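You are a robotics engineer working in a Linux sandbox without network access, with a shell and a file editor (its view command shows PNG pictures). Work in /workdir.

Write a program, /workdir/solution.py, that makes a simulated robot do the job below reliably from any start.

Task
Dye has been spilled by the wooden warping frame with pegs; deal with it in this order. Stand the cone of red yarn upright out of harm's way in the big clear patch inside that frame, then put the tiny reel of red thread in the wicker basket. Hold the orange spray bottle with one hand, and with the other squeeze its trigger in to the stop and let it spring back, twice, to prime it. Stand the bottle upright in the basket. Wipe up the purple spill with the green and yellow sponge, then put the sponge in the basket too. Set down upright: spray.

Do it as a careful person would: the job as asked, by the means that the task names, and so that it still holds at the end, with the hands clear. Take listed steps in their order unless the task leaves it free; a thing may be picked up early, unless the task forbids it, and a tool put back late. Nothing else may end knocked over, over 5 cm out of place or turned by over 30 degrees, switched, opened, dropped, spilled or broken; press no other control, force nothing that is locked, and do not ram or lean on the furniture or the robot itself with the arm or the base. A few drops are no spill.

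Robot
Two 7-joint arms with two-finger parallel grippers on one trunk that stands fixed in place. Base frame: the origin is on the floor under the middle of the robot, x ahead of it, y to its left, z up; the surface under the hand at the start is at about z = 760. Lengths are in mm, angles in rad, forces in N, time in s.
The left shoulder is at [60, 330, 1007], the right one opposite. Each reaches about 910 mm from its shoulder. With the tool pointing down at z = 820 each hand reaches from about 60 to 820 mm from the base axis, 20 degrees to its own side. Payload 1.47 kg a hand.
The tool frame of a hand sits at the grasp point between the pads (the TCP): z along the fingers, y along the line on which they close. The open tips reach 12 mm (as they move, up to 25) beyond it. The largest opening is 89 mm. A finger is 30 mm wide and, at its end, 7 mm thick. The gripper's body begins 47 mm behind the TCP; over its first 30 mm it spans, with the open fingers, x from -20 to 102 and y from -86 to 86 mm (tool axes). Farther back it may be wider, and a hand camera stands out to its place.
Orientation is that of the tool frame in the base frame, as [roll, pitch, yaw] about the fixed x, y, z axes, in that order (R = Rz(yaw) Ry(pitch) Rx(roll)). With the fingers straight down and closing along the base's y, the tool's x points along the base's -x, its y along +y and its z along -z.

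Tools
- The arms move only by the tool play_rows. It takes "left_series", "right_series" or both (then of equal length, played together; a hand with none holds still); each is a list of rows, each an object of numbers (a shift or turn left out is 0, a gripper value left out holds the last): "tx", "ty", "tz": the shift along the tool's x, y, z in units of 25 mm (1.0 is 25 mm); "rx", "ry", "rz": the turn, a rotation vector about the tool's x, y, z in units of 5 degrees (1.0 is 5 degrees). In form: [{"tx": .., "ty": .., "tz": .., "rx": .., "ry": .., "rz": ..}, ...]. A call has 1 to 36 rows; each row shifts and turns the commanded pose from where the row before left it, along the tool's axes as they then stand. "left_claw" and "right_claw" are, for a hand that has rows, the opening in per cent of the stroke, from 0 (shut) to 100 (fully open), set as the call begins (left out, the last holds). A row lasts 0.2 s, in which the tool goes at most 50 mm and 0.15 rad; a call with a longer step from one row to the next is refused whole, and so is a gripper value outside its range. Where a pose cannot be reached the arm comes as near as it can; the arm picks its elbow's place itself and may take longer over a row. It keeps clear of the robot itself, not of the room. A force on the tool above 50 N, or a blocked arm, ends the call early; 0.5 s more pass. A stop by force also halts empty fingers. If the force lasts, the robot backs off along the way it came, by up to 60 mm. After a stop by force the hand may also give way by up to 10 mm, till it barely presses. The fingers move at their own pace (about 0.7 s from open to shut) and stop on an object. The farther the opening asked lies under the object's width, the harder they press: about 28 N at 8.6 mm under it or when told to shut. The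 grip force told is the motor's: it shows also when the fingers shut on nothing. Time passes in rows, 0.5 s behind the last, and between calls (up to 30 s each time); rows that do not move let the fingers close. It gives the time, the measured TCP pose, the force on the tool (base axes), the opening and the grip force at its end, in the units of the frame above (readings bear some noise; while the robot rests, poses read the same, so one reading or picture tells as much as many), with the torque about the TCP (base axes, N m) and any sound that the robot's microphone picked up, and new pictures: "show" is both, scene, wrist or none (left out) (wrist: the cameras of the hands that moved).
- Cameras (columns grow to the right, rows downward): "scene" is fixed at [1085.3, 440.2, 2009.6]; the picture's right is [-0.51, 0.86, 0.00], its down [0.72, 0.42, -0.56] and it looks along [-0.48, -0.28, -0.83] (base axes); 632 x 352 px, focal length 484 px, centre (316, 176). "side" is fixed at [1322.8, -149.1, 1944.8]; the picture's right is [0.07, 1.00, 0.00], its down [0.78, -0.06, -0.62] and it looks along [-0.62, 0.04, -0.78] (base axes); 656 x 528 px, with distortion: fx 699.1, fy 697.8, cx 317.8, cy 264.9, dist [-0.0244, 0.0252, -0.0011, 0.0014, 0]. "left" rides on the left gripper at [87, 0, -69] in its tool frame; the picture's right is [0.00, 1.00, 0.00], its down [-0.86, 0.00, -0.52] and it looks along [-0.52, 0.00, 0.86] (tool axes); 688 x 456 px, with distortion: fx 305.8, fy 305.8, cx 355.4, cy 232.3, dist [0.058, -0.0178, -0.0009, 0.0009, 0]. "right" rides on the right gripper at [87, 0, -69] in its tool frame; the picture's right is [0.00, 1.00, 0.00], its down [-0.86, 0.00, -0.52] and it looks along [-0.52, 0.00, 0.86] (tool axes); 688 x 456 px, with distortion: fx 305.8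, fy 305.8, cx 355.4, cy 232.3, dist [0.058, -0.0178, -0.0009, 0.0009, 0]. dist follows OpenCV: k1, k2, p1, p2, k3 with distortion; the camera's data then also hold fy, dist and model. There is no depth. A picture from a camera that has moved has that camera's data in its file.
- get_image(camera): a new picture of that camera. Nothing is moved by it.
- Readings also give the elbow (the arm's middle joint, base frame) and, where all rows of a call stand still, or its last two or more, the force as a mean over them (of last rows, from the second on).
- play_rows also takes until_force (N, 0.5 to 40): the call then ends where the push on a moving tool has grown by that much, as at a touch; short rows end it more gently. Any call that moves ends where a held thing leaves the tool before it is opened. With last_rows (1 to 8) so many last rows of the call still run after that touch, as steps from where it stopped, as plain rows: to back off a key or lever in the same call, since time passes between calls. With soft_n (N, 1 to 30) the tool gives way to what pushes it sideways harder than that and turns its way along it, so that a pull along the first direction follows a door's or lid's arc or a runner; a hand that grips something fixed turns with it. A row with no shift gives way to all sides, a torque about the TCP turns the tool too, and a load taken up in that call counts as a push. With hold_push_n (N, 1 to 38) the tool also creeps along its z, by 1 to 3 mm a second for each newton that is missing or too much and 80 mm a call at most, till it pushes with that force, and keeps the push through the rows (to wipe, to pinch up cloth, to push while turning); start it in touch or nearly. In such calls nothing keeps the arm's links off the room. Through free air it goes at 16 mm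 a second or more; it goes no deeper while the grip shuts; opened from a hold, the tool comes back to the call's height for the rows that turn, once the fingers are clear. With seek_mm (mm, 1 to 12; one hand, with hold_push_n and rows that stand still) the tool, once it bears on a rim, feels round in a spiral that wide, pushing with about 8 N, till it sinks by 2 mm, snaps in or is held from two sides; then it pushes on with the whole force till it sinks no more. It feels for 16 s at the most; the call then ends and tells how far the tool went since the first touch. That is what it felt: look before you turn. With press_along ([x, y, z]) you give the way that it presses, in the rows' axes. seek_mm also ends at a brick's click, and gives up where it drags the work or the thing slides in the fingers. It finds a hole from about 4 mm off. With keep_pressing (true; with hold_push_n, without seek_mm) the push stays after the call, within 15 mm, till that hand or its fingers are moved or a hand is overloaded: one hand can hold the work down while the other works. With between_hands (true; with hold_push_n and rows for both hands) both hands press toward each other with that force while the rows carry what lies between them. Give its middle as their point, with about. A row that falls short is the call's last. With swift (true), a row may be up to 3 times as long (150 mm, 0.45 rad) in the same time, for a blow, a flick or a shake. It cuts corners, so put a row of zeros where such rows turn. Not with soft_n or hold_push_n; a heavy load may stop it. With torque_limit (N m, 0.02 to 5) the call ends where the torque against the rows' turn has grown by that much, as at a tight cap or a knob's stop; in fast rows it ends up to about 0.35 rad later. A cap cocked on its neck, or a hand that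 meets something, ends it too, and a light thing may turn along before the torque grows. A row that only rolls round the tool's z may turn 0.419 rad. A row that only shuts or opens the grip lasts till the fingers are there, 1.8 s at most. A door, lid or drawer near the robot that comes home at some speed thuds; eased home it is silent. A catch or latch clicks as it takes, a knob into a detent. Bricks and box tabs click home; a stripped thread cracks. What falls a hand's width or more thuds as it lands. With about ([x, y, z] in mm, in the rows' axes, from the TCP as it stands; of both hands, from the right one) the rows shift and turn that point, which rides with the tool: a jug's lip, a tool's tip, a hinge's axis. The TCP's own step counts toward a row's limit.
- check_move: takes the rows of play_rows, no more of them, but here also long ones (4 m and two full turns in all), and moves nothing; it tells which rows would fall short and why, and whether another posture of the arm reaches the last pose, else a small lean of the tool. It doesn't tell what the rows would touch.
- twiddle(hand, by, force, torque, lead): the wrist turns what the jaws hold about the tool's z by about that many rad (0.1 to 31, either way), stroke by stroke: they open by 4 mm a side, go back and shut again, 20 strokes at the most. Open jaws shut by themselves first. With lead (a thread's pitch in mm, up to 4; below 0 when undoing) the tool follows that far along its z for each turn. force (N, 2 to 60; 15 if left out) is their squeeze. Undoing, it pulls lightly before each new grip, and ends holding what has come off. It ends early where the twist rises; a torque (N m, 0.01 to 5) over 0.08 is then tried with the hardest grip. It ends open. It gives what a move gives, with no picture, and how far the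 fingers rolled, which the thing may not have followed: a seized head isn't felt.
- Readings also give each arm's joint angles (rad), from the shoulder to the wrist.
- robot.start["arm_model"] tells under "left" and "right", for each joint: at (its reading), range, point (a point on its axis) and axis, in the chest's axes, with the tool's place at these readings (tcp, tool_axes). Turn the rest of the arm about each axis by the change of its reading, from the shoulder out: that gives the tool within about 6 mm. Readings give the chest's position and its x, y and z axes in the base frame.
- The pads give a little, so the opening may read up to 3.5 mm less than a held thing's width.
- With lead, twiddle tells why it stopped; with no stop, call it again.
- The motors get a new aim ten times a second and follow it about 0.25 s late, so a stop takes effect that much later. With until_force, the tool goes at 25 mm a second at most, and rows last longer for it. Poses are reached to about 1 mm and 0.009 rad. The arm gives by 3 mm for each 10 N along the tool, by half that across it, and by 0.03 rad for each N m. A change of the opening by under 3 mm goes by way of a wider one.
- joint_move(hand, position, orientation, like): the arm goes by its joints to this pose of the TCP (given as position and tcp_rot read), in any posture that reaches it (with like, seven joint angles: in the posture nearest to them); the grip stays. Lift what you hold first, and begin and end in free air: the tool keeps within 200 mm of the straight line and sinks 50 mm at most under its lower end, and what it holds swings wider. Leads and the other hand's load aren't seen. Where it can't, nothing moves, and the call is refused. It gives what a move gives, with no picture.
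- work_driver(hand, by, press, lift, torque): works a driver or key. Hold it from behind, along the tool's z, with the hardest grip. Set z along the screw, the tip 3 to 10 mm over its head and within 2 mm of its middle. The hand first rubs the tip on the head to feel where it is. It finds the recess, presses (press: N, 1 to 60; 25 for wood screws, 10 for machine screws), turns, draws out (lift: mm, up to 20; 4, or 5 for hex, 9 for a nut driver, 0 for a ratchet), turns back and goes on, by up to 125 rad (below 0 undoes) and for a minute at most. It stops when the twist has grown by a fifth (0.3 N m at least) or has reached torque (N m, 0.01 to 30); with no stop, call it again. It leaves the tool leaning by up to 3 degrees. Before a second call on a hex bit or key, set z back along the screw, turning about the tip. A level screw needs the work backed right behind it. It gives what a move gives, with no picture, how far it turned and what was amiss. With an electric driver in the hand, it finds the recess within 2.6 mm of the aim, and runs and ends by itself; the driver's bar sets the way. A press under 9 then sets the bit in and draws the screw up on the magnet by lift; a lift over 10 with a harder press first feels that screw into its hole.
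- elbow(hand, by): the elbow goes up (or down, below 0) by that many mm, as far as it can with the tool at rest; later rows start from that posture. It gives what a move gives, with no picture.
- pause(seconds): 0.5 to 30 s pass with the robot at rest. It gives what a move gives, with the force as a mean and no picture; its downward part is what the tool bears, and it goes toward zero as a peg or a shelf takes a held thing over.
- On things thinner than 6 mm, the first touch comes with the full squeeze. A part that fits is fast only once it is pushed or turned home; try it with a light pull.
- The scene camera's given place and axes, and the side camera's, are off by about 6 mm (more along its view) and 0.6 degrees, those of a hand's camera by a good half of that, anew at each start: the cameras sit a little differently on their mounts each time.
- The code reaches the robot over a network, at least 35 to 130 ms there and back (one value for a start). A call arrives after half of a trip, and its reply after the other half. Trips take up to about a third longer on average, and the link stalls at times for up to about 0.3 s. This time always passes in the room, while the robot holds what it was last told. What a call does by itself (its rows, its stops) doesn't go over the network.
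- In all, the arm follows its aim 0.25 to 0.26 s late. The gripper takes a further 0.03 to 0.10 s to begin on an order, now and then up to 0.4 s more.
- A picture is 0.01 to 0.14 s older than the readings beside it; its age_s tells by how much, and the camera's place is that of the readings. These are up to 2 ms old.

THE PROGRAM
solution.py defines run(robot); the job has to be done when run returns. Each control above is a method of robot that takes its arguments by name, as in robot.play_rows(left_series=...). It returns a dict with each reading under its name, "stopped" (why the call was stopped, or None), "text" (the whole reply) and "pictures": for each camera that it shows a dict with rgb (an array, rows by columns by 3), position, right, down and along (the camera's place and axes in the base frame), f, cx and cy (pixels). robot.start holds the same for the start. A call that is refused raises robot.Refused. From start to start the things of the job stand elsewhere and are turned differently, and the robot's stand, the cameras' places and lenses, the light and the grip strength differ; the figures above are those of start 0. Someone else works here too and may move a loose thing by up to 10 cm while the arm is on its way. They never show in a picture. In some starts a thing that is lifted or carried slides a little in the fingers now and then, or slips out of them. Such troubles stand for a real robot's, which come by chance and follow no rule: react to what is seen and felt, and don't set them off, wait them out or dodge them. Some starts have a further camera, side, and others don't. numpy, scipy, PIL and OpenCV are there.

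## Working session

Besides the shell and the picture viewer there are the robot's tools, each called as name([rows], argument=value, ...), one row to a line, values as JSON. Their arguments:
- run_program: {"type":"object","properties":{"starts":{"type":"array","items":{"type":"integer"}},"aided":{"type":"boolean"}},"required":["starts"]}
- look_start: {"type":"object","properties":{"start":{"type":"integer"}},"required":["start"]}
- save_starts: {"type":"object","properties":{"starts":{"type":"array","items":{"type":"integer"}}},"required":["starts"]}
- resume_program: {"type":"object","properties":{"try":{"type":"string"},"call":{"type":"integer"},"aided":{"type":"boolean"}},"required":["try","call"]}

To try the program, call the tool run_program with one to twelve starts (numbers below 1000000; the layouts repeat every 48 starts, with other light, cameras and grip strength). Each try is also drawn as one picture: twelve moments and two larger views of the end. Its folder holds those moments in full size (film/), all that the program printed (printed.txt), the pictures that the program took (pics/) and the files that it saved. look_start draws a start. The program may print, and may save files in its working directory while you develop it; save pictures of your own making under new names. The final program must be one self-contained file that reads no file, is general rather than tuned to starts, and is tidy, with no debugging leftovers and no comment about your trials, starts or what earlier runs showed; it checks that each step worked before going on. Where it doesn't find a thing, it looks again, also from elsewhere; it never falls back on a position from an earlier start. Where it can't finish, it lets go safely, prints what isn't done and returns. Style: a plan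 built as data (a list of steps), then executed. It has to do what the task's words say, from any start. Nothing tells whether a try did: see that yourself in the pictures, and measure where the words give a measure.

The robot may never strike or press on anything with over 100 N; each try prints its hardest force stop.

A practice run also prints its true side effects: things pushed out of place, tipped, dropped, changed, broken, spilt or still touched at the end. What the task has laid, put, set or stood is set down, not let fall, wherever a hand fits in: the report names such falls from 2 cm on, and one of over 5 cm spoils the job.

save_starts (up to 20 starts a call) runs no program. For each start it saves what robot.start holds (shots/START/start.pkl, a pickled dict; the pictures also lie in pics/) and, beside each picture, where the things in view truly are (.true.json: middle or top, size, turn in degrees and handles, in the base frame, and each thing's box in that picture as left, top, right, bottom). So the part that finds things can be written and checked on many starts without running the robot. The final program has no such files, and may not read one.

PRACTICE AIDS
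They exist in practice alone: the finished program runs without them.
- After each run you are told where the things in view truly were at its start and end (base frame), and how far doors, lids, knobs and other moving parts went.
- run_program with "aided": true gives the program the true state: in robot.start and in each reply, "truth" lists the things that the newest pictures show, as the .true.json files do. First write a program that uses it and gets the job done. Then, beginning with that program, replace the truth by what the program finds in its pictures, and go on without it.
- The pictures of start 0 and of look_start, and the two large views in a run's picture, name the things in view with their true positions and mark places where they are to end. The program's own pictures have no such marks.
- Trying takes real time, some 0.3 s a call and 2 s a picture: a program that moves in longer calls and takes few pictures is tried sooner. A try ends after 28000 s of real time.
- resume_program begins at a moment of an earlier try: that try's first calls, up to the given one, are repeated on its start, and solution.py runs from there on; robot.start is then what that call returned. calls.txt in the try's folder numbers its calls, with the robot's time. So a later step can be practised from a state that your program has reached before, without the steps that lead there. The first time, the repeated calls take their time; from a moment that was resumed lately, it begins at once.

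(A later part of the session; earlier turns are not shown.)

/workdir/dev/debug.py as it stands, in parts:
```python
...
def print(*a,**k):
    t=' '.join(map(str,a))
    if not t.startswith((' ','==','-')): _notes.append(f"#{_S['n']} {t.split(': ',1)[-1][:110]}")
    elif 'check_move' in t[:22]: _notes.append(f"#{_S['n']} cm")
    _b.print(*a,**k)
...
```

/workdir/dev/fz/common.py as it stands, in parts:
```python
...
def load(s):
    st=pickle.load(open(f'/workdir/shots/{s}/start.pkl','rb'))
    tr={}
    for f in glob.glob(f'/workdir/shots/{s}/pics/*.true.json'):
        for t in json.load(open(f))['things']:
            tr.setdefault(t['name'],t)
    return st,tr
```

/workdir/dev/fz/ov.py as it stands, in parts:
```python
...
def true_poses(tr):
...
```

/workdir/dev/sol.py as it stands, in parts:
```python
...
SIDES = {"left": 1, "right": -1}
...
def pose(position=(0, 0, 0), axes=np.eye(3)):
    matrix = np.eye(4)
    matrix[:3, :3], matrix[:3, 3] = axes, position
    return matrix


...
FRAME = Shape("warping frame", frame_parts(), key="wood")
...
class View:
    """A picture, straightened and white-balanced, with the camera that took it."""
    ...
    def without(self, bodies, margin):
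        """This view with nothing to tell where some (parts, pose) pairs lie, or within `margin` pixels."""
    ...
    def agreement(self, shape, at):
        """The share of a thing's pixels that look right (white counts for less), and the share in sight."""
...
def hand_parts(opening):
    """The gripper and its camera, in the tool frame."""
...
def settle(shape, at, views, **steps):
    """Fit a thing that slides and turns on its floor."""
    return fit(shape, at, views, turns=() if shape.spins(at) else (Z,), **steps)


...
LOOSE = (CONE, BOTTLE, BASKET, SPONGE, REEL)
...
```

save_starts(starts=[1060,1061,1062,1063,1064,1065,1066,1067,1068,1069,1070,1071,1072,1073,1074,1075,1076,1077,1078,1079])

```text
shots/1060: start.pkl, pics/000_scene.true.json, pics/000_right.true.json, pics/000_left.true.json, pics/000_side.true.json
shots/1061: start.pkl, pics/000_scene.true.json, pics/000_right.true.json, pics/000_left.true.json, pics/000_side.true.json
shots/1062: start.pkl, pics/000_scene.true.json, pics/000_right.true.json, pics/000_left.true.json, pics/000_side.true.json
shots/1063: start.pkl, pics/000_scene.true.json, pics/000_right.true.json, pics/000_left.true.json, pics/000_side.true.json
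shots/1064: start.pkl, pics/000_scene.true.json, pics/000_right.true.json, pics/000_left.true.json, pics/000_side.true.json
shots/1065: start.pkl, pics/000_scene.true.json, pics/000_right.true.json, pics/000_left.true.json, pics/000_side.true.json
shots/1066: start.pkl, pics/000_scene.true.json, pics/000_right.true.json, pics/000_left.true.json, pics/000_side.true.json
shots/1067: start.pkl, pics/000_scene.true.json, pics/000_right.true.json, pics/000_left.true.json, pics/000_side.true.json
shots/1068: start.pkl, pics/000_scene.true.json, pics/000_right.true.json, pics/000_left.true.json, pics/000_side.true.json
shots/1069: start.pkl, pics/000_scene.true.json, pics/000_right.true.json, pics/000_left.true.json, pics/000_side.true.json
shots/1070: start.pkl, pics/000_scene.true.json, pics/000_right.true.json, pics/000_left.true.json, pics/000_side.true.json
shots/1071: start.pkl, pics/000_scene.true.json, pics/000_right.true.json, pics/000_left.true.json, pics/000_side.true.json
shots/1072: start.pkl, pics/000_scene.true.json, pics/000_right.true.json, pics/000_left.true.json, pics/000_side.true.json
shots/1073: start.pkl, pics/000_scene.true.json, pics/000_right.true.json, pics/000_left.true.json, pics/000_side.true.json
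shots/1074: start.pkl, pics/000_scene.true.json, pics/000_right.true.json, pics/000_left.true.json, pics/000_side.true.json
shots/1075: start.pkl, pics/000_scene.true.json, pics/000_right.true.json, pics/000_left.true.json, pics/000_side.true.json
shots/1076: start.pkl, pics/000_scene.true.json, pics/000_right.true.json, pics/000_left.true.json, pics/000_side.true.json
shots/1077: start.pkl, pics/000_scene.true.json, pics/000_right.true.json, pics/000_left.true.json, pics/000_side.true.json
shots/1078: start.pkl, pics/000_scene.true.json, pics/000_right.true.json, pics/000_left.true.json, pics/000_side.true.json
shots/1079: start.pkl, pics/000_scene.true.json, pics/000_right.true.json, pics/000_left.true.json, pics/000_side.true.json
```

save_starts(starts=[1080,1081,1082,1083,1084,1085,1086,1087,1088,1089,1090,1091,1092,1093,1094,1095,1096,1097,1098,1099])

```text
shots/1080: start.pkl, pics/000_scene.true.json, pics/000_right.true.json, pics/000_left.true.json, pics/000_side.true.json
shots/1081: start.pkl, pics/000_scene.true.json, pics/000_right.true.json, pics/000_left.true.json, pics/000_side.true.json
shots/1082: start.pkl, pics/000_scene.true.json, pics/000_right.true.json, pics/000_left.true.json, pics/000_side.true.json
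shots/1083: start.pkl, pics/000_scene.true.json, pics/000_right.true.json, pics/000_left.true.json, pics/000_side.true.json
shots/1084: start.pkl, pics/000_scene.true.json, pics/000_right.true.json, pics/000_left.true.json, pics/000_side.true.json
shots/1085: start.pkl, pics/000_scene.true.json, pics/000_right.true.json, pics/000_left.true.json, pics/000_side.true.json
shots/1086: start.pkl, pics/000_scene.true.json, pics/000_right.true.json, pics/000_left.true.json, pics/000_side.true.json
shots/1087: start.pkl, pics/000_scene.true.json, pics/000_right.true.json, pics/000_left.true.json, pics/000_side.true.json
shots/1088: start.pkl, pics/000_scene.true.json, pics/000_right.true.json, pics/000_left.true.json, pics/000_side.true.json
shots/1089: start.pkl, pics/000_scene.true.json, pics/000_right.true.json, pics/000_left.true.json, pics/000_side.true.json
shots/1090: start.pkl, pics/000_scene.true.json, pics/000_right.true.json, pics/000_left.true.json, pics/000_side.true.json
shots/1091: start.pkl, pics/000_scene.true.json, pics/000_right.true.json, pics/000_left.true.json, pics/000_side.true.json
shots/1092: start.pkl, pics/000_scene.true.json, pics/000_right.true.json, pics/000_left.true.json, pics/000_side.true.json
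shots/1093: start.pkl, pics/000_scene.true.json, pics/000_right.true.json, pics/000_left.true.json, pics/000_side.true.json
shots/1094: start.pkl, pics/000_scene.true.json, pics/000_right.true.json, pics/000_left.true.json, pics/000_side.true.json
shots/1095: start.pkl, pics/000_scene.true.json, pics/000_right.true.json, pics/000_left.true.json, pics/000_side.true.json
shots/1096: start.pkl, pics/000_scene.true.json, pics/000_right.true.json, pics/000_left.true.json, pics/000_side.true.json
shots/1097: start.pkl, pics/000_scene.true.json, pics/000_right.true.json, pics/000_left.true.json, pics/000_side.true.json
shots/1098: start.pkl, pics/000_scene.true.json, pics/000_right.true.json, pics/000_left.true.json, pics/000_side.true.json
shots/1099: start.pkl, pics/000_scene.true.json, pics/000_right.true.json, pics/000_left.true.json, pics/000_side.true.json
```

```bash
cd /workdir/dev; cat common.py | head -20; sed -n '/^def true_poses/,/^def /p' ov.py | head -30
```

```text
import pickle, json, glob, numpy as np, os
def load(s):
    st=pickle.load(open(f'/workdir/shots/{s}/start.pkl','rb'))
    tr={}
    for f in glob.glob(f'/workdir/shots/{s}/pics/*.true.json'):
        for t in json.load(open(f))['things']:
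            tr.setdefault(t['name'],t)
    return st,tr
def true_poses(tr):
    out={}
    def c(n): return np.array(tr[n]['centre'],float)
    def up(shape,n,add=0):
        if n in tr and tr[n]['tilt']<3:
            ax=turn(Z,tr[n]['yaw']+add); out[shape]=pose(c(n)-ax@shape.middle,ax)
    up(CONE,'small yarn cone'); up(REEL,'thread spool'); up(BASKET,'wicker basket'); up(BOTTLE,'stain remover spray',180)
    if 'stain remover spray' in tr and 'stain remover spray trigger' in tr and tr['stain remover spray']['tilt']>=3:
        t=tr['stain remover spray']; g=tr['stain remover spray trigger']
        ya=unit(-np.array(g['axis'])); cc=np.array(t['centre']); pv=np.array(g['pivot'])-cc
        pv-=ya*(pv@ya); e1=unit(pv); e2=np.cross(ya,e1); best=None
        for s in (1,-1):
            a=np.arctan2(27,90.5)*s; za=e1*np.cos(a)+e2*np.sin(a); xa=unit(pv-90.5*za)
            err=np.linalg.norm(np.array(g['handles'][0])-cc-38*xa-63*za)
            if best is None or err<best[0]: best=(err,xa,za)
        _,xa,za=best; xa=unit(xa-za*(xa@za)); out[BOTTLE]=pose(cc-9.5*xa-112.5*za,np.c_[xa,np.cross(za,xa),za])
    if 'sponge' in tr:
        k=np.array(tr['sponge']['corners'])[:,:2]; e=[k[1]-k[0],k[2]-k[1]]; e=max(e,key=np.linalg.norm)
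        ax=turn(Z,np.degrees(np.arctan2(e[1],e[0]))); out[SPONGE]=pose(c('sponge')-ax@SPONGE.middle,ax)
    if 'space inside the warping board' in tr: out[FRAME]=pose(np.array(tr['space inside the warping board']['top'])-[124,120,0])
    return out
```

```bash
cd /workdir/dev; cat > q47.py <<'EOF'
import warnings; warnings.simplefilter('ignore')
from sol import *
from ov import true_poses
from common import load
import sys,pickle
R=[]
for n in range(int(sys.argv[1]),int(sys.argv[2])):
    st,tr=load(n); T=true_poses(tr)
    hands=[(hand_parts(89),pose(st[h+'_position'],Rotation.from_euler('xyz',st[h+'_tcp_rot']).as_matrix())) for h in SIDES]
    for cam in ('scene','left','right'):
        p=st['pictures'][cam]; v=View(p,cam!='scene').without(hands,9); rgb=p['rgb'].astype(float)
        q={}
        for sh in LOOSE:
            if sh not in T: continue
            w=v.without([(o.obstacles,T[o]) for o in T if o is not sh and o is not FRAME],2)
            if w.agreement(sh,T[sh])[1]>.6:
                a,s=settle(sh,T[sh],[w],step=4); q[sh.name[:4]]=round(w.agreement(sh,a)[0],2)
        R.append((n,cam,np.median(rgb.max(2)),(rgb.max(2)>250).mean(),np.log(rgb[...,0].mean()/rgb[...,2].mean()),q))
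pickle.dump(R,open(f'q47_{sys.argv[1]}.pkl','wb'))
EOF
(python3 q47.py 1000 1050 & python3 q47.py 1050 1100; wait); python3 - <<'EOF'
import pickle,numpy as np
R=sum([pickle.load(open(f'/workdir/dev/q47_{a}.pkl','rb')) for a in (1000,1050)],[])
f=lambda r:f'{r[0]} {r[1]} med {r[2]:.0f} clip {r[3]:.2f} tint {r[4]:.2f} {r[5]}'
H=[r for r in R if r[1]!='scene']
for name,key in (('bright',lambda r:-r[3]),('dark',lambda r:r[2])):
    print(name); [print(' ',f(r)) for r in sorted(H,key=key)[:4]]
for k in ('cone','spra','wick','spon','reel'):
    L=sorted([r for r in H if k in r[5]],key=lambda r:r[5][k]); print(k,len(L),np.percentile([r[5][k] for r in L],[5,50]),[(r[0],r[1][0],r[5][k]) for r in L[:5]])
    L=sorted([r for r in R if k in r[5] and r[1]=='scene'],key=lambda r:r[5][k]); print('   scene',len(L),np.percentile([r[5][k] for r in L],[5,50]),[(r[0],r[5][k]) for r in L[:4]])
EOF
```

```text
bright
  1093 right med 198 clip 0.32 tint 0.15 {'cone': 0.66, 'reel': 0.32}
  1012 left med 134 clip 0.13 tint 0.11 {'cone': 0.87, 'wick': 0.92, 'spon': 0.97, 'reel': 0.5}
  1005 left med 133 clip 0.13 tint 0.21 {'cone': 0.88, 'wick': 0.92, 'spon': 0.94, 'reel': 0.71}
  1049 right med 125 clip 0.12 tint 0.18 {'cone': 0.88, 'spra': 0.9, 'spon': 0.91, 'reel': 0.23}
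dark
  1003 left med 73 clip 0.00 tint 0.20 {'cone': 0.84, 'wick': 0.97, 'reel': 0.62}
  1059 left med 73 clip 0.00 tint 0.19 {'cone': 0.92, 'wick': 0.97, 'spon': 0.92, 'reel': 0.64}
  1048 left med 74 clip 0.00 tint 0.08 {'cone': 0.88, 'wick': 0.97, 'spon': 0.95, 'reel': 0.73}
  1081 right med 75 clip 0.00 tint 0.19 {'cone': 0.92, 'spra': 0.95, 'spon': 0.93, 'reel': 0.59}
cone 174 [0.86 0.89] [(1093, 'r', 0.66), (1051, 'l', 0.83), (1098, 'r', 0.83), (1003, 'l', 0.84), (1034, 'l', 0.84)]
   scene 73 [0.866 0.9  ] [(1006, 0.8), (1011, 0.85), (1085, 0.85), (1026, 0.86)]
spra 94 [0.89 0.94] [(1061, 'r', 0.81), (1041, 'r', 0.85), (1027, 'r', 0.86), (1019, 'r', 0.88), (1011, 'r', 0.89)]
   scene 98 [0.7885 0.89  ] [(1061, 0.58), (1013, 0.73), (1028, 0.75), (1006, 0.77)]
wick 118 [0.93  0.975] [(1027, 'l', 0.83), (1084, 'l', 0.91), (1005, 'l', 0.92), (1012, 'l', 0.92), (1092, 'l', 0.92)]
   scene 100 [0.9495 0.99  ] [(1051, 0.91), (1064, 0.92), (1082, 0.93), (1005, 0.94)]
spon 178 [0.91 0.95] [(1044, 'l', 0.89), (1092, 'l', 0.89), (1002, 'r', 0.9), (1011, 'r', 0.9), (1044, 'r', 0.9)]
   scene 85 [0.81 0.87] [(1017, 0.64), (1022, 0.77), (1051, 0.77), (1004, 0.79)]
reel 156 [0.28 0.74] [(1097, 'r', 0.22), (1049, 'r', 0.23), (1001, 'r', 0.24), (1008, 'r', 0.24), (1013, 'r', 0.26)]
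   scene 92 [0.4405 0.69  ] [(1027, 0.0), (1040, 0.0), (1087, 0.0), (1017, 0.1)]
```

```bash
cd /workdir; ls; ls src dev; cat dev/build.sh; wc -l solution.py src/*; ls runs | tail -15
```

```text
dev
pics
runs
shots
solution.py
src
start0
dev:
a0.txt
a1.txt
build.sh
colours.py
common.py
crop.png
crop.py
d1.py
d2.py
debug.py
drops.py
e1.py
e2.py
e3.py
e4.py
e5.py
e6.py
e7.py
e8.py
e_tidy.py
ed.py
f0.txt
f1.txt
final_026.py
final_031.py
fuzz.py
fz
lg.sh
lib0.py
list.py
log.sh
m0.txt
m0_old.txt
m1.txt
m1_old.txt
m_scene.png
m_side.png
mkdrop.py
mock.py
mont.py
msum.sh
ov.py
pic.py
q1.py
q10.py
q11.py
q12.py
q13.py
q14.py
q15.py
q16.py
q17.py
q18.py
q19.py
q2.py
q3.py
q30.py
q4.py
q40.py
q41.py
q42.py
q43.py
q43a.txt
q43b.txt
q44.py
q45.py
q46.py
q47.py
q47_1000.pkl
q47_1050.pkl
q5.py
q6.py
q7.py
q8.py
q9.py
qa.npy
qb.npy
r.png
r2.png
rect.py
reg.py
replay.py
rg_a0.txt
rg_a1.txt
rg_b0.txt
rg_b1.txt
s1.png
s2.png
sheet.py
sol.py
src_013
src_021
src_026
src_029
src_031
t1.py
t2.py
t3.py
t4.py
t5.py
t6.py
t7.py
t8.py
t9.py

src:
a_head.py
b_shapes.py
c_vision.py
d_body.py
e_find.py
f_arm.py
g_room.py
h_carry.py
i_steps.py
j_plan.py
#!/bin/bash
cd /workdir/src; cat [a-y]_*.py > /workdir/dev/sol.py
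if [ "$1" = debug ]; then cat /workdir/dev/sol.py /workdir/dev/debug.py > /workdir/solution.py; fi
if [ "$1" = final ]; then cp /workdir/dev/sol.py /workdir/solution.py; fi
if [ "$1" = drops ]; then cat /workdir/dev/sol.py /workdir/dev/debug.py /workdir/dev/drops.py > /workdir/solution.py; fi
  1878 solution.py
    77 src/a_head.py
   171 src/b_shapes.py
   210 src/c_vision.py
    69 src/d_body.py
   102 src/e_find.py
   223 src/f_arm.py
   228 src/g_room.py
   359 src/h_carry.py
   264 src/i_steps.py
    74 src/j_plan.py
  3655 total
031_start173
031_start174
031_start211
032_start175
032_start176
032_start177
032_start178
032_start179
032_start180
032_start181
032_start182
032_start184
032_start190
032_start259
032_start533
```

```bash
cd /workdir; cat src/a_head.py src/b_shapes.py src/c_vision.py
```

```text
"""Deal with a dye spill beside a warping frame, with two arms.

The job is the list PLAN at the end of this file. Things are found by fitting their shapes to the
colours in the scene and hand pictures. Grips and paths are chosen by their clearance to those
shapes. Every step is repeated until the pictures and readings show that it has worked.

Lengths are in mm and angles in degrees. A pose is a 4 x 4 matrix in the base frame.
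"""
from contextlib import suppress
from copy import copy
from dataclasses import dataclass
from functools import lru_cache, partial, reduce
from itertools import islice, product, takewhile

import cv2
import numpy as np
from scipy.spatial import ConvexHull
from scipy.spatial.transform import Rotation

TABLE = 760.0
CELL = 2.0  # the spacing of grids
X, Y, Z = np.eye(3)
SIDES = {"left": 1, "right": -1}


# ---------------------------------------------------------------------------------------- geometry

def pose(position=(0, 0, 0), axes=np.eye(3)):
    matrix = np.eye(4)
    matrix[:3, :3], matrix[:3, 3] = axes, position
    return matrix


def turn(axis, degrees):
    """The rotation matrix about a unit axis."""
    return cv2.Rodrigues(np.radians(degrees) * np.asarray(axis, float))[0]


def shifted(at, by):
    return pose(at[:3, 3] + by, at[:3, :3])


def placed(at, points):
    return points @ at[:3, :3].T + at[:3, 3]


def inverse(at):
    return pose(-at[:3, :3].T @ at[:3, 3], at[:3, :3].T)


def unit(vector):
    return np.asarray(vector, float) / max(np.linalg.norm(vector), 1e-9)


def distance(a, b):
    return float(np.linalg.norm(a[:3, 3] - b[:3, 3]))


def angle(a, b):
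    """The angle between the orientations of two poses."""
    return float(np.degrees(np.arccos(np.clip((np.sum(a[:3, :3] * b[:3, :3]) - 1) / 2, -1, 1))))


def slant(direction):
    """The angle between a unit direction and straight up."""
    return float(np.degrees(np.arccos(np.clip(direction[2], -1, 1))))


def wrapped(degrees):
    return (degrees + 180) % 360 - 180


def tool_pose(position, heading, tilt):
    """A hand with its camera toward `heading` and its fingers tilted toward there as well."""
    return pose(position, turn(Z, heading) @ turn(Y, -tilt) @ np.diag([1.0, -1.0, -1.0]))


# ------------------------------------------------------------------------------------------ shapes

def ring(z, radius, depth=None, at=(0, 0), count=16):
    around = np.linspace(0, 2 * np.pi, count, endpoint=False)
    return np.c_[at[0] + radius * np.cos(around), at[1] + (depth or radius) * np.sin(around),
                 np.full(count, z)]


def box(xs, ys, zs):
    return np.array(list(product(xs, ys, zs)), float)


def slab(outline, half_width):
    """An outline of (x, z) points, widened along y."""
    return np.array([(x, y, z) for x, z in outline for y in (-half_width, half_width)], float)


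def rounded(z, half_x, half_y, radius):
    """The twelve points round a rectangle with rounded corners."""
    around = np.radians([90 * corner + step for corner in range(4) for step in (0, 45, 90)])
    signs = np.repeat([(1, 1), (-1, 1), (-1, -1), (1, -1)], 3, axis=0)
    flat = signs * (half_x - radius, half_y - radius) + radius * np.c_[np.cos(around), np.sin(around)]
    return np.c_[flat, np.full(12, z)]


class Part:
    """A convex piece of one colour."""

    def __init__(self, colour, *points):
        self.colour = colour
        self.corners = np.vstack(points)
        self.middle = (self.corners.min(0) + self.corners.max(0)) / 2
        self.half = (self.corners.max(0) - self.corners.min(0)) / 2
        self.hull = ConvexHull(self.corners)
        bounds = [np.c_[side * np.eye(3), -side * self.middle - self.half] for side in (1, -1)]
        self.planes = np.unique(np.vstack([self.hull.equations, *bounds]).round(3), axis=0)

    def may_hide(self, points, eye):
        """Whether no face has both the eye and all the points before it."""
        before = self.planes[:, :3] @ np.vstack([eye, points]).T + self.planes[:, 3:]
        return not ((before[:, 0] > 0) & (before[:, 1:].min(1) > -6)).any()

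    def surface(self, spacing):
        """Points spread over the faces, about `spacing` apart, the corners among them."""
        points = [self.corners]
        for a, b, c in self.corners[self.hull.simplices]:
            steps = int(2 * max(map(np.linalg.norm, (a - b, b - c, c - a))) / spacing) + 1
            u, v = np.nonzero(np.add.outer(np.arange(steps + 1), np.arange(steps + 1)) <= steps)
            points.append(a + np.outer(u, b - a) / steps + np.outer(v, c - a) / steps)
        points = np.vstack(points)
        return points[np.unique(np.round(points / spacing), axis=0, return_index=True)[1]]


@dataclass(frozen=True)
class Grip:
    """Where the pads can take a thing, in its own frame."""
    point: tuple
    across: tuple           # the line on which the fingers close
    back: float             # how far the TCP stays short of the point
    width: float            # the opening that is read while the thing is held
    opening: float          # the opening to come with
    loose: float            # the opening to go with
    squeeze: float = 0.0    # the opening to ask for
    sideways: bool = False  # the fingers must come and go square to the thing's axis
    along: tuple = (0, 0, -1)         # where the fingers point, before they lean about the closing line
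    leans: tuple = range(0, 360, 10)
    cost: float = 0.0


class Shape:
    """A kind of thing. Its frame has its origin under its middle, with z up when it stands."""

    def __init__(self, name, parts, key, rests=(np.eye(3),), alike=(0,), period=360, grips=(), halo=()):
        self.name, self.parts, self.grips = name, parts, grips
        self.halo = halo      # where it should have a darker surround
        self.key = key        # the colour to search for
        self.rests = rests    # the ways in which it can lie on a floor
        self.period = period  # the turn on the floor after which it looks the same
        self.alike = np.array([pose(axes=turn(Z, degrees)) for degrees in alike])  # the same, about its axis
        self.obstacles = tuple(part for part in parts if part.corners[:, 2].max() > BASKET_FLOOR)
        self.corners = np.vstack([part.corners for part in parts])
        self.middle = (self.corners.min(0) + self.corners.max(0)) / 2
        self.radius = np.linalg.norm(self.corners - self.middle, axis=1).max()

    def resting(self, xy, heading, rest=np.eye(3), floor=TABLE):
        """Its pose when it rests on a floor with its middle over `xy`."""
        axes = turn(Z, heading) @ rest
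        return pose([*(xy[:2] - (axes @ self.middle)[:2]), floor - (self.corners @ axes[2]).min()], axes)

    def spins(self, axes):
        """Whether it is round and stands on its end."""
        return len(self.alike) == len(ROUND) and abs(axes[2, 2]) > 0.99

    def leans(self, at):
        """Whether it lies in none of the ways in which it can on a floor."""
        if len(self.alike) == len(ROUND):
            return min(abs(slant(at[:3, 2]) - slant(rest[:, 2])) for rest in self.rests) > 1
        return max(at[2, :3] @ rest[2] for rest in self.rests) < np.cos(np.radians(1))

    def centre(self, at):
        return placed(at, self.middle)

    def heights(self, at):
        return placed(at, self.corners)[:, 2]


def basket_parts():
    rings = [rounded(0, 77, 77, 20), rounded(8, 72, 72, 15), rounded(89, 80, 80, 17), rounded(85, 93, 93, 28)]
    spans = [(3 * corner + a, 3 * corner + b) for corner in range(4) for a, b in ((0, 2), (2, 3))]
    walls = [Part("wicker", *[r[np.arange(a, b + 1) % 12] for r in rings]) for a, b in spans]
    return walls + [Part("wicker", rings[0], rounded(BASKET_FLOOR, 77, 77, 20))]


def frame_parts():
    """Seen from the middle of the rail that bears the hank, with x into the frame."""
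    parts = [Part("wood", box((x - 20, x + 20), (-295, 295), (0, 26))) for x in (0, FRAME_DEPTH)]
    parts.append(Part("hank", box((-23, 23), (-270, 270), (30, 76))))
    pegs = [(0, y, 76, 143) for y in (-122, 0, 122)]
    for y in (-248, 248):
        parts.append(Part("wood", box((-45, FRAME_DEPTH + 40), (y - 20, y + 20), (26, 50))))
        pegs += [(0, y, 76, 162)] + [(x, y, 50, 162) for x in (83, 170, 257, 344)]
    return parts + [Part("wood", ring(low, 8, at=(x, y), count=6), ring(high, 8, at=(x, y), count=6))
                    for x, y, low, high in pegs]


ROUND = range(0, 360, 15)
BASKET_FLOOR = 8.0
FRAME_DEPTH = 450.0
FRAME_INSIDE = ((23, FRAME_DEPTH - 20), (-228, 228))

CONE = Shape("cone of red yarn",
             [Part("red", ring(0, 41), ring(169, 29.5)), Part("core", ring(169, 16), ring(174, 16))],
             key="red", rests=(np.eye(3), turn(Y, 93.9)), alike=ROUND,
             grips=[Grip((0, 0, 145), (0, 1, 0), 5, 65, 89, 89)])
REEL_GRIPS = [
    Grip((0, 0, 32), (0, 1, 0), 15, 26, 60, 40, leans=range(-40, 41, 10)),
    *[Grip((0, 0, 21.5), (0, 1, 0), 16.5 + abs(lean - 90) / 5, 26, opening, 40, leans=(lean, -lean), cost=cost)
      for lean in range(50, 131, 10) for opening, cost in ((60, 5), (42, 40))],
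    *[Grip((0, aside, 21.5), (0, 0, end), back, 42, 68, 56, along=(1, 0, 0), leans=(0,), cost=25 + abs(aside))
      for aside in (0, -7, 7) for end in (1, -1) for back in (15, 22)]]
REEL = Shape("reel of red thread",
             [Part("flange", ring(0, 14), ring(4, 14)), Part("crimson", ring(4, 12.5), ring(39, 12.5)),
              Part("flange", ring(39, 14), ring(43, 14))],
             halo=[Part("halo", ring(z - 6, 19), ring(z + 6, 19)) for z in (2, 41)],
             key="crimson", rests=(np.eye(3), turn(Y, 90)), alike=ROUND, period=180, grips=REEL_GRIPS)
BOTTLE = Shape("spray bottle",
               [Part("label", ring(0, 38, 23), ring(8, 40, 25), ring(66, 40, 26)),
                Part("orange", ring(66, 40, 26), ring(84, 39, 25), ring(105, 29.5, 20.5), ring(136, 13.5)),
                Part("orange", ring(136, 13.5), ring(161, 13.3)),
                Part("amber", ring(161, 16), ring(181, 16)),
                Part("amber", ring(181, 10), ring(194, 10)),
                Part("white", slab([(-34, 200), (-30, 218), (-22, 222), (45, 225), (45, 202), (10, 194),
                                    (-18, 193)], 12)),
                Part("white", slab([(-40, 184), (-34, 200), (-18, 193), (-34, 181)], 11)),
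                Part("amber", box((45, 59), (-8, 8), (206, 222))),
                Part("amber", slab([(33, 200), (42, 200), (47, 174), (39, 174)], 7)),
                Part("amber", slab([(39, 174), (47, 174), (44, 155), (39, 155)], 7))],
               key="orange", rests=(np.eye(3), turn(X, 95), turn(X, -95)),
               grips=[Grip((0, 0, 208), (0, side, 0), 7, 24, 70, 55) for side in (1, -1)]
               + [Grip((0, 0, 150), (side, 0, 0), 17, 31, 45, 45, sideways=True, cost=30) for side in (1, -1)])
SPONGE = Shape("sponge",
               [Part("yellow", rounded(0, 45, 30, 6), rounded(22, 45, 30, 6)),
                Part("green", rounded(22, 45, 30, 6), rounded(32, 45, 30, 6))],
               key="green", rests=(np.eye(3), turn(X, 180), turn(X, 90), turn(X, -90)), alike=(0, 180),
               period=180,
               grips=[Grip((x, 0, 16), (0, 1, 0), back, 39, 84, 74, squeeze=36, cost=abs(x) / 5 + back / 3 - 5)
                      for x in (-15, 0, 15) for back in (16, 25)])
BASKET = Shape("wicker basket", basket_parts(), key="wicker", period=90)
FRAME = Shape("warping frame", frame_parts(), key="wood")


# ------------------------------------------------------------------------------------------ vision

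# Each colour after white balance, as (hues in degrees, saturations, least brightness), from shade to glare.
COLOURS = {
    "red": [((6.5, 17), (0.5, 1.1), 0.09)],
    "crimson": [((-16, 6.5), (0.42, 1.1), 0.09)],
    "orange": [((18, 31), (0.66, 1.1), 0.09), ((18, 36), (0.74, 1.1), 0.6), ((18, 54), (0.7, 1.1), 0.95)],
    "amber": [((24, 49), (0.55, 1.1), 0.09), ((42, 68), (0.33, 1.1), 0.65), ((33, 62), (0.24, 1.1), 0.88)],
    "wicker": [((27.5, 44), (0.25, 0.78), 0.09)],
    "wood": [((27, 46), (0.4, 1.1), 0.09)],
    "yellow": [((42, 65), (0.33, 1.1), 0.09)],
    "green": [((112, 158), (0.26, 0.8), 0.09)],
    "purple": [((-88, -28), (0.2, 1.1), 0.09)],
}
PALE = ("white", "hank", "flange", "halo")
MIXED = {"label": "orange", "core": "red"}  # partly of that colour, partly white or black


def within(values, span, soft):
    return np.clip(np.minimum(values - span[0], span[1] - values) / soft + 0.5, 0, 1)


class View:
    """A picture, straightened and white-balanced, with the camera that took it."""

    def __init__(self, picture, near):
        self.near = near
        self.origin = np.array(picture["position"], float)
        self.axes = np.array([picture["right"], picture["down"], picture["along"]], float)
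        self.focal = np.array([picture["f"], picture.get("fy", picture["f"])], float)
        self.centre = np.array([picture["cx"], picture["cy"]], float)
        rgb = picture["rgb"].astype(np.float32)
        self.size = np.array(rgb.shape[1::-1])
        self.open = np.ones(rgb.shape[:2], np.float32)
        if picture.get("dist") is not None:
            lens = np.array([[self.focal[0], 0, self.centre[0]], [0, self.focal[1], self.centre[1]], Z])
            rgb, self.open = (cv2.undistort(a, lens, np.array(picture["dist"], float)) for a in (rgb, self.open))
        rgb = cv2.GaussianBlur(rgb, (0, 0), 0.9 if near else 0.6) + 2
        logs = np.log(rgb[::4, ::4].reshape(-1, 3))
        tints = logs - logs.mean(1, keepdims=True)
        grey = (np.abs(tints).max(1) < 0.2) & (logs.mean(1) > np.log(35)) & (logs.max(1) < np.log(250))
        if grey.sum() > 200:
            rgb /= np.exp(np.median(tints[grey], axis=0))
        hue, self.saturation, self.value = cv2.split(cv2.cvtColor(rgb / 255, cv2.COLOR_RGB2HSV))
        self.hue = (hue + 90) % 360 - 90
        self.matches, self.evidences = {}, {}

    def project(self, points):
        """Pixels and depths of points."""
        seen = (points - self.origin) @ self.axes.T
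        return self.centre + self.focal * seen[..., :2] / np.maximum(seen[..., 2:], 1.0), seen[..., 2]

    def on_level(self, pixels, height):
        """Where the rays through pixels meet a level plane."""
        flat = (np.atleast_2d(pixels) - self.centre) / self.focal
        rays = np.c_[flat, np.ones(len(flat))] @ self.axes
        return self.origin + rays * ((height - self.origin[2]) / np.minimum(rays[:, 2:], -0.02))

    def sample(self, image, points):
        """An image's values at a grid of points in the room; nought where they are out of sight."""
        pixels, depth = self.project(points)
        pixels[depth < 20] = -10
        return cv2.remap(image, pixels.astype(np.float32), None, cv2.INTER_LINEAR)

    def outlines(self, parts, at):
        """The parts that lie in front of the camera with their outlines, the farthest first."""
        eye = placed(inverse(at), self.origin)
        found = []
        for part in sorted(parts, key=lambda p: -np.sum(np.maximum(np.abs(eye - p.middle) - p.half, 0) ** 2)):
            pixels, depth = self.project(placed(at, part.corners))
            if depth.min() > 8:
                found.append((part, cv2.convexHull(pixels.astype(np.float32))[:, 0]))
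        return found

    def without(self, bodies, margin):
        """This view with nothing to tell where some (parts, pose) pairs lie, or within `margin` pixels."""
        mask = np.zeros(self.open.shape, np.uint8)
        for parts, at in bodies:
            for _, outline in self.outlines(parts, at):
                cv2.fillConvexPoly(mask, outline.round().astype(np.int32), 1)
        view = copy(self)
        view.open = self.open * (1 - cv2.dilate(mask, np.ones((2 * margin + 1,) * 2, np.uint8)))
        return view

    def match(self, colour):
        """How well each pixel has a colour, from 0 to 1."""
        if colour not in self.matches:
            if colour in PALE:
                match = within(self.saturation, (-1, 0.2), 0.08) * within(self.value, (0.56, 9), 0.2)
            else:
                match = np.max([within(self.hue, hues, 3) * within(self.saturation, saturations, 0.12)
                                * within(self.value, (least, 9), 0.05)
                                for hues, saturations, least in COLOURS[MIXED.get(colour, colour)]], axis=0)
            if colour == "wicker":  # the floor may be as brown, but is smooth
                match = match * within(self.roughness(), (0.035, 9), 0.02)
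            self.matches[colour] = match
        return self.matches[colour]

    def roughness(self):
        blur = partial(cv2.GaussianBlur, ksize=(0, 0), sigmaX=4 if self.near else 2)
        return blur(np.abs(self.value / blur(self.value) - 1))

    def evidence(self, colour):
        """How much each pixel speaks for or against a part of this colour lying there."""
        if colour not in self.evidences:
            match = self.match(colour)
            other_thing = np.maximum(within(self.saturation, (0.3, 9), 0.1), self.match("white"))
            against = (1 - match) * (1 - 0.6 * other_thing)
            if colour in MIXED:
                against *= (1 - self.match("white")) * (colour != "core")
            weight = 0.5 if colour in PALE else 1.0
            self.evidences[colour] = weight * (-match if colour == "halo" else match - against)
        return self.evidences[colour]

    def patches(self, shape, at):
        """For each colour of a thing: the window that it covers, and its mask in that window."""
        outlines = self.outlines(shape.halo, at) + self.outlines(shape.parts, at)
        if not outlines:
            return []
        pixels = np.vstack([outline for _, outline in outlines])
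        low = np.clip(pixels.min(0), 0, self.size).astype(int)
        high = np.clip(pixels.max(0) + 2, 0, self.size).astype(int)
        if (high - low < 2).any():
            return []
        colours = sorted({part.colour for part, _ in outlines})
        labels = np.zeros((high - low)[::-1], np.uint8)
        for part, outline in outlines:
            cv2.fillConvexPoly(labels, ((outline - low) * 16).astype(np.int32),
                               colours.index(part.colour) + 1, shift=4)
        window = np.s_[low[1]:high[1], low[0]:high[0]]
        return [(colour, window, labels == index + 1) for index, colour in enumerate(colours)]

    def score(self, shape, at):
        return sum(float(self.evidence(colour)[window][mask] @ self.open[window][mask])
                   for colour, window, mask in self.patches(shape, at))

    def agreement(self, shape, at):
        """The share of a thing's pixels that look right (white counts for less), and the share in sight."""
        coloured, white = np.array([0.0, 3.0]), np.zeros(2)  # matching and all pixels
        for colour, window, mask in self.patches(shape, at):
            counts = np.array([self.match(colour)[window][mask] @ self.open[window][mask],
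                               self.open[window][mask].sum()])
            if colour == "halo":
                coloured[0] -= counts[0]
            elif colour == "white":
                white += counts / 4
            elif colour in (*COLOURS, "flange"):
                coloured += counts
        right = np.divide(*coloured)
        right = float(np.clip(np.divide(*coloured + white), right, right + 0.3))
        pixels, depth = self.project(placed(at, shape.corners))
        inside = (depth > 8) & (pixels >= 0).all(1) & (pixels < self.size - 1).all(1)
        columns, rows = pixels[inside].astype(int).T
        return right, float(self.open[rows, columns].sum()) / len(pixels)

    def blobs(self, colour, least):
        """The middles of the largest patches of a colour."""
        mask = (self.match(colour) * self.open > 0.5).astype(np.uint8)
        _, _, stats, middles = cv2.connectedComponentsWithStats(mask)
        order = np.argsort(-stats[1:, cv2.CC_STAT_AREA])[:8] + 1
        return [middles[index] for index in order if stats[index, cv2.CC_STAT_AREA] >= least]


def climb(score, count, step, finest):
    """Maximise a function of `count` offsets by a pattern search; give the offsets and the score."""
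    best = np.zeros(count)
    top = score(best)
    while step >= finest:
        start = best
        for direction in np.eye(count):
            for trial in (best + step * direction, best - step * direction):
                value = score(trial)
                if value > top:
                    best, top = trial, value
                    break
        if best is start:
            step /= 2
            continue
        while (value := score(2 * best - start)) > top:
            start, best, top = best, 2 * best - start, value
    return best, top


def fit(shape, at, views, shifts=(X, Y), turns=(Z,), pivot=None, step=8.0, finest=0.5):
    """Move a thing along and about the given axes to where it fits the views best."""
    pivot = shape.centre(at) if pivot is None else pivot
    shifts, turns = np.reshape(shifts, (-1, 3)), np.reshape(turns, (-1, 3))

    def moved(offsets):
        axes = cv2.Rodrigues(offsets[len(shifts):] @ turns / min(shape.radius, 200))[0]
        return pose(pivot - axes @ pivot + offsets[:len(shifts)] @ shifts, axes) @ at

    offsets, top = climb(lambda o: sum(view.score(shape, moved(o)) for view in views),
                         len(shifts) + len(turns), step, finest)
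    return moved(offsets), top


def view_range(shape, at, views):
    """How far a thing at this pose is from the nearest camera that has it in sight, and wholly in front."""
    return min((np.linalg.norm(view.origin - at[:3, 3]) for view in views
                if view.agreement(shape, at)[1] > 0.3 and view.project(placed(at, shape.corners))[1].min() > 8),
               default=np.inf)


def quality(shape, at, views):
    """How well a thing at this pose agrees with the view that shows it best, from 0 to 1."""
    return max((right * min(1.0, shown / 0.5) for right, shown in (v.agreement(shape, at) for v in views)),
               default=0.0)
```

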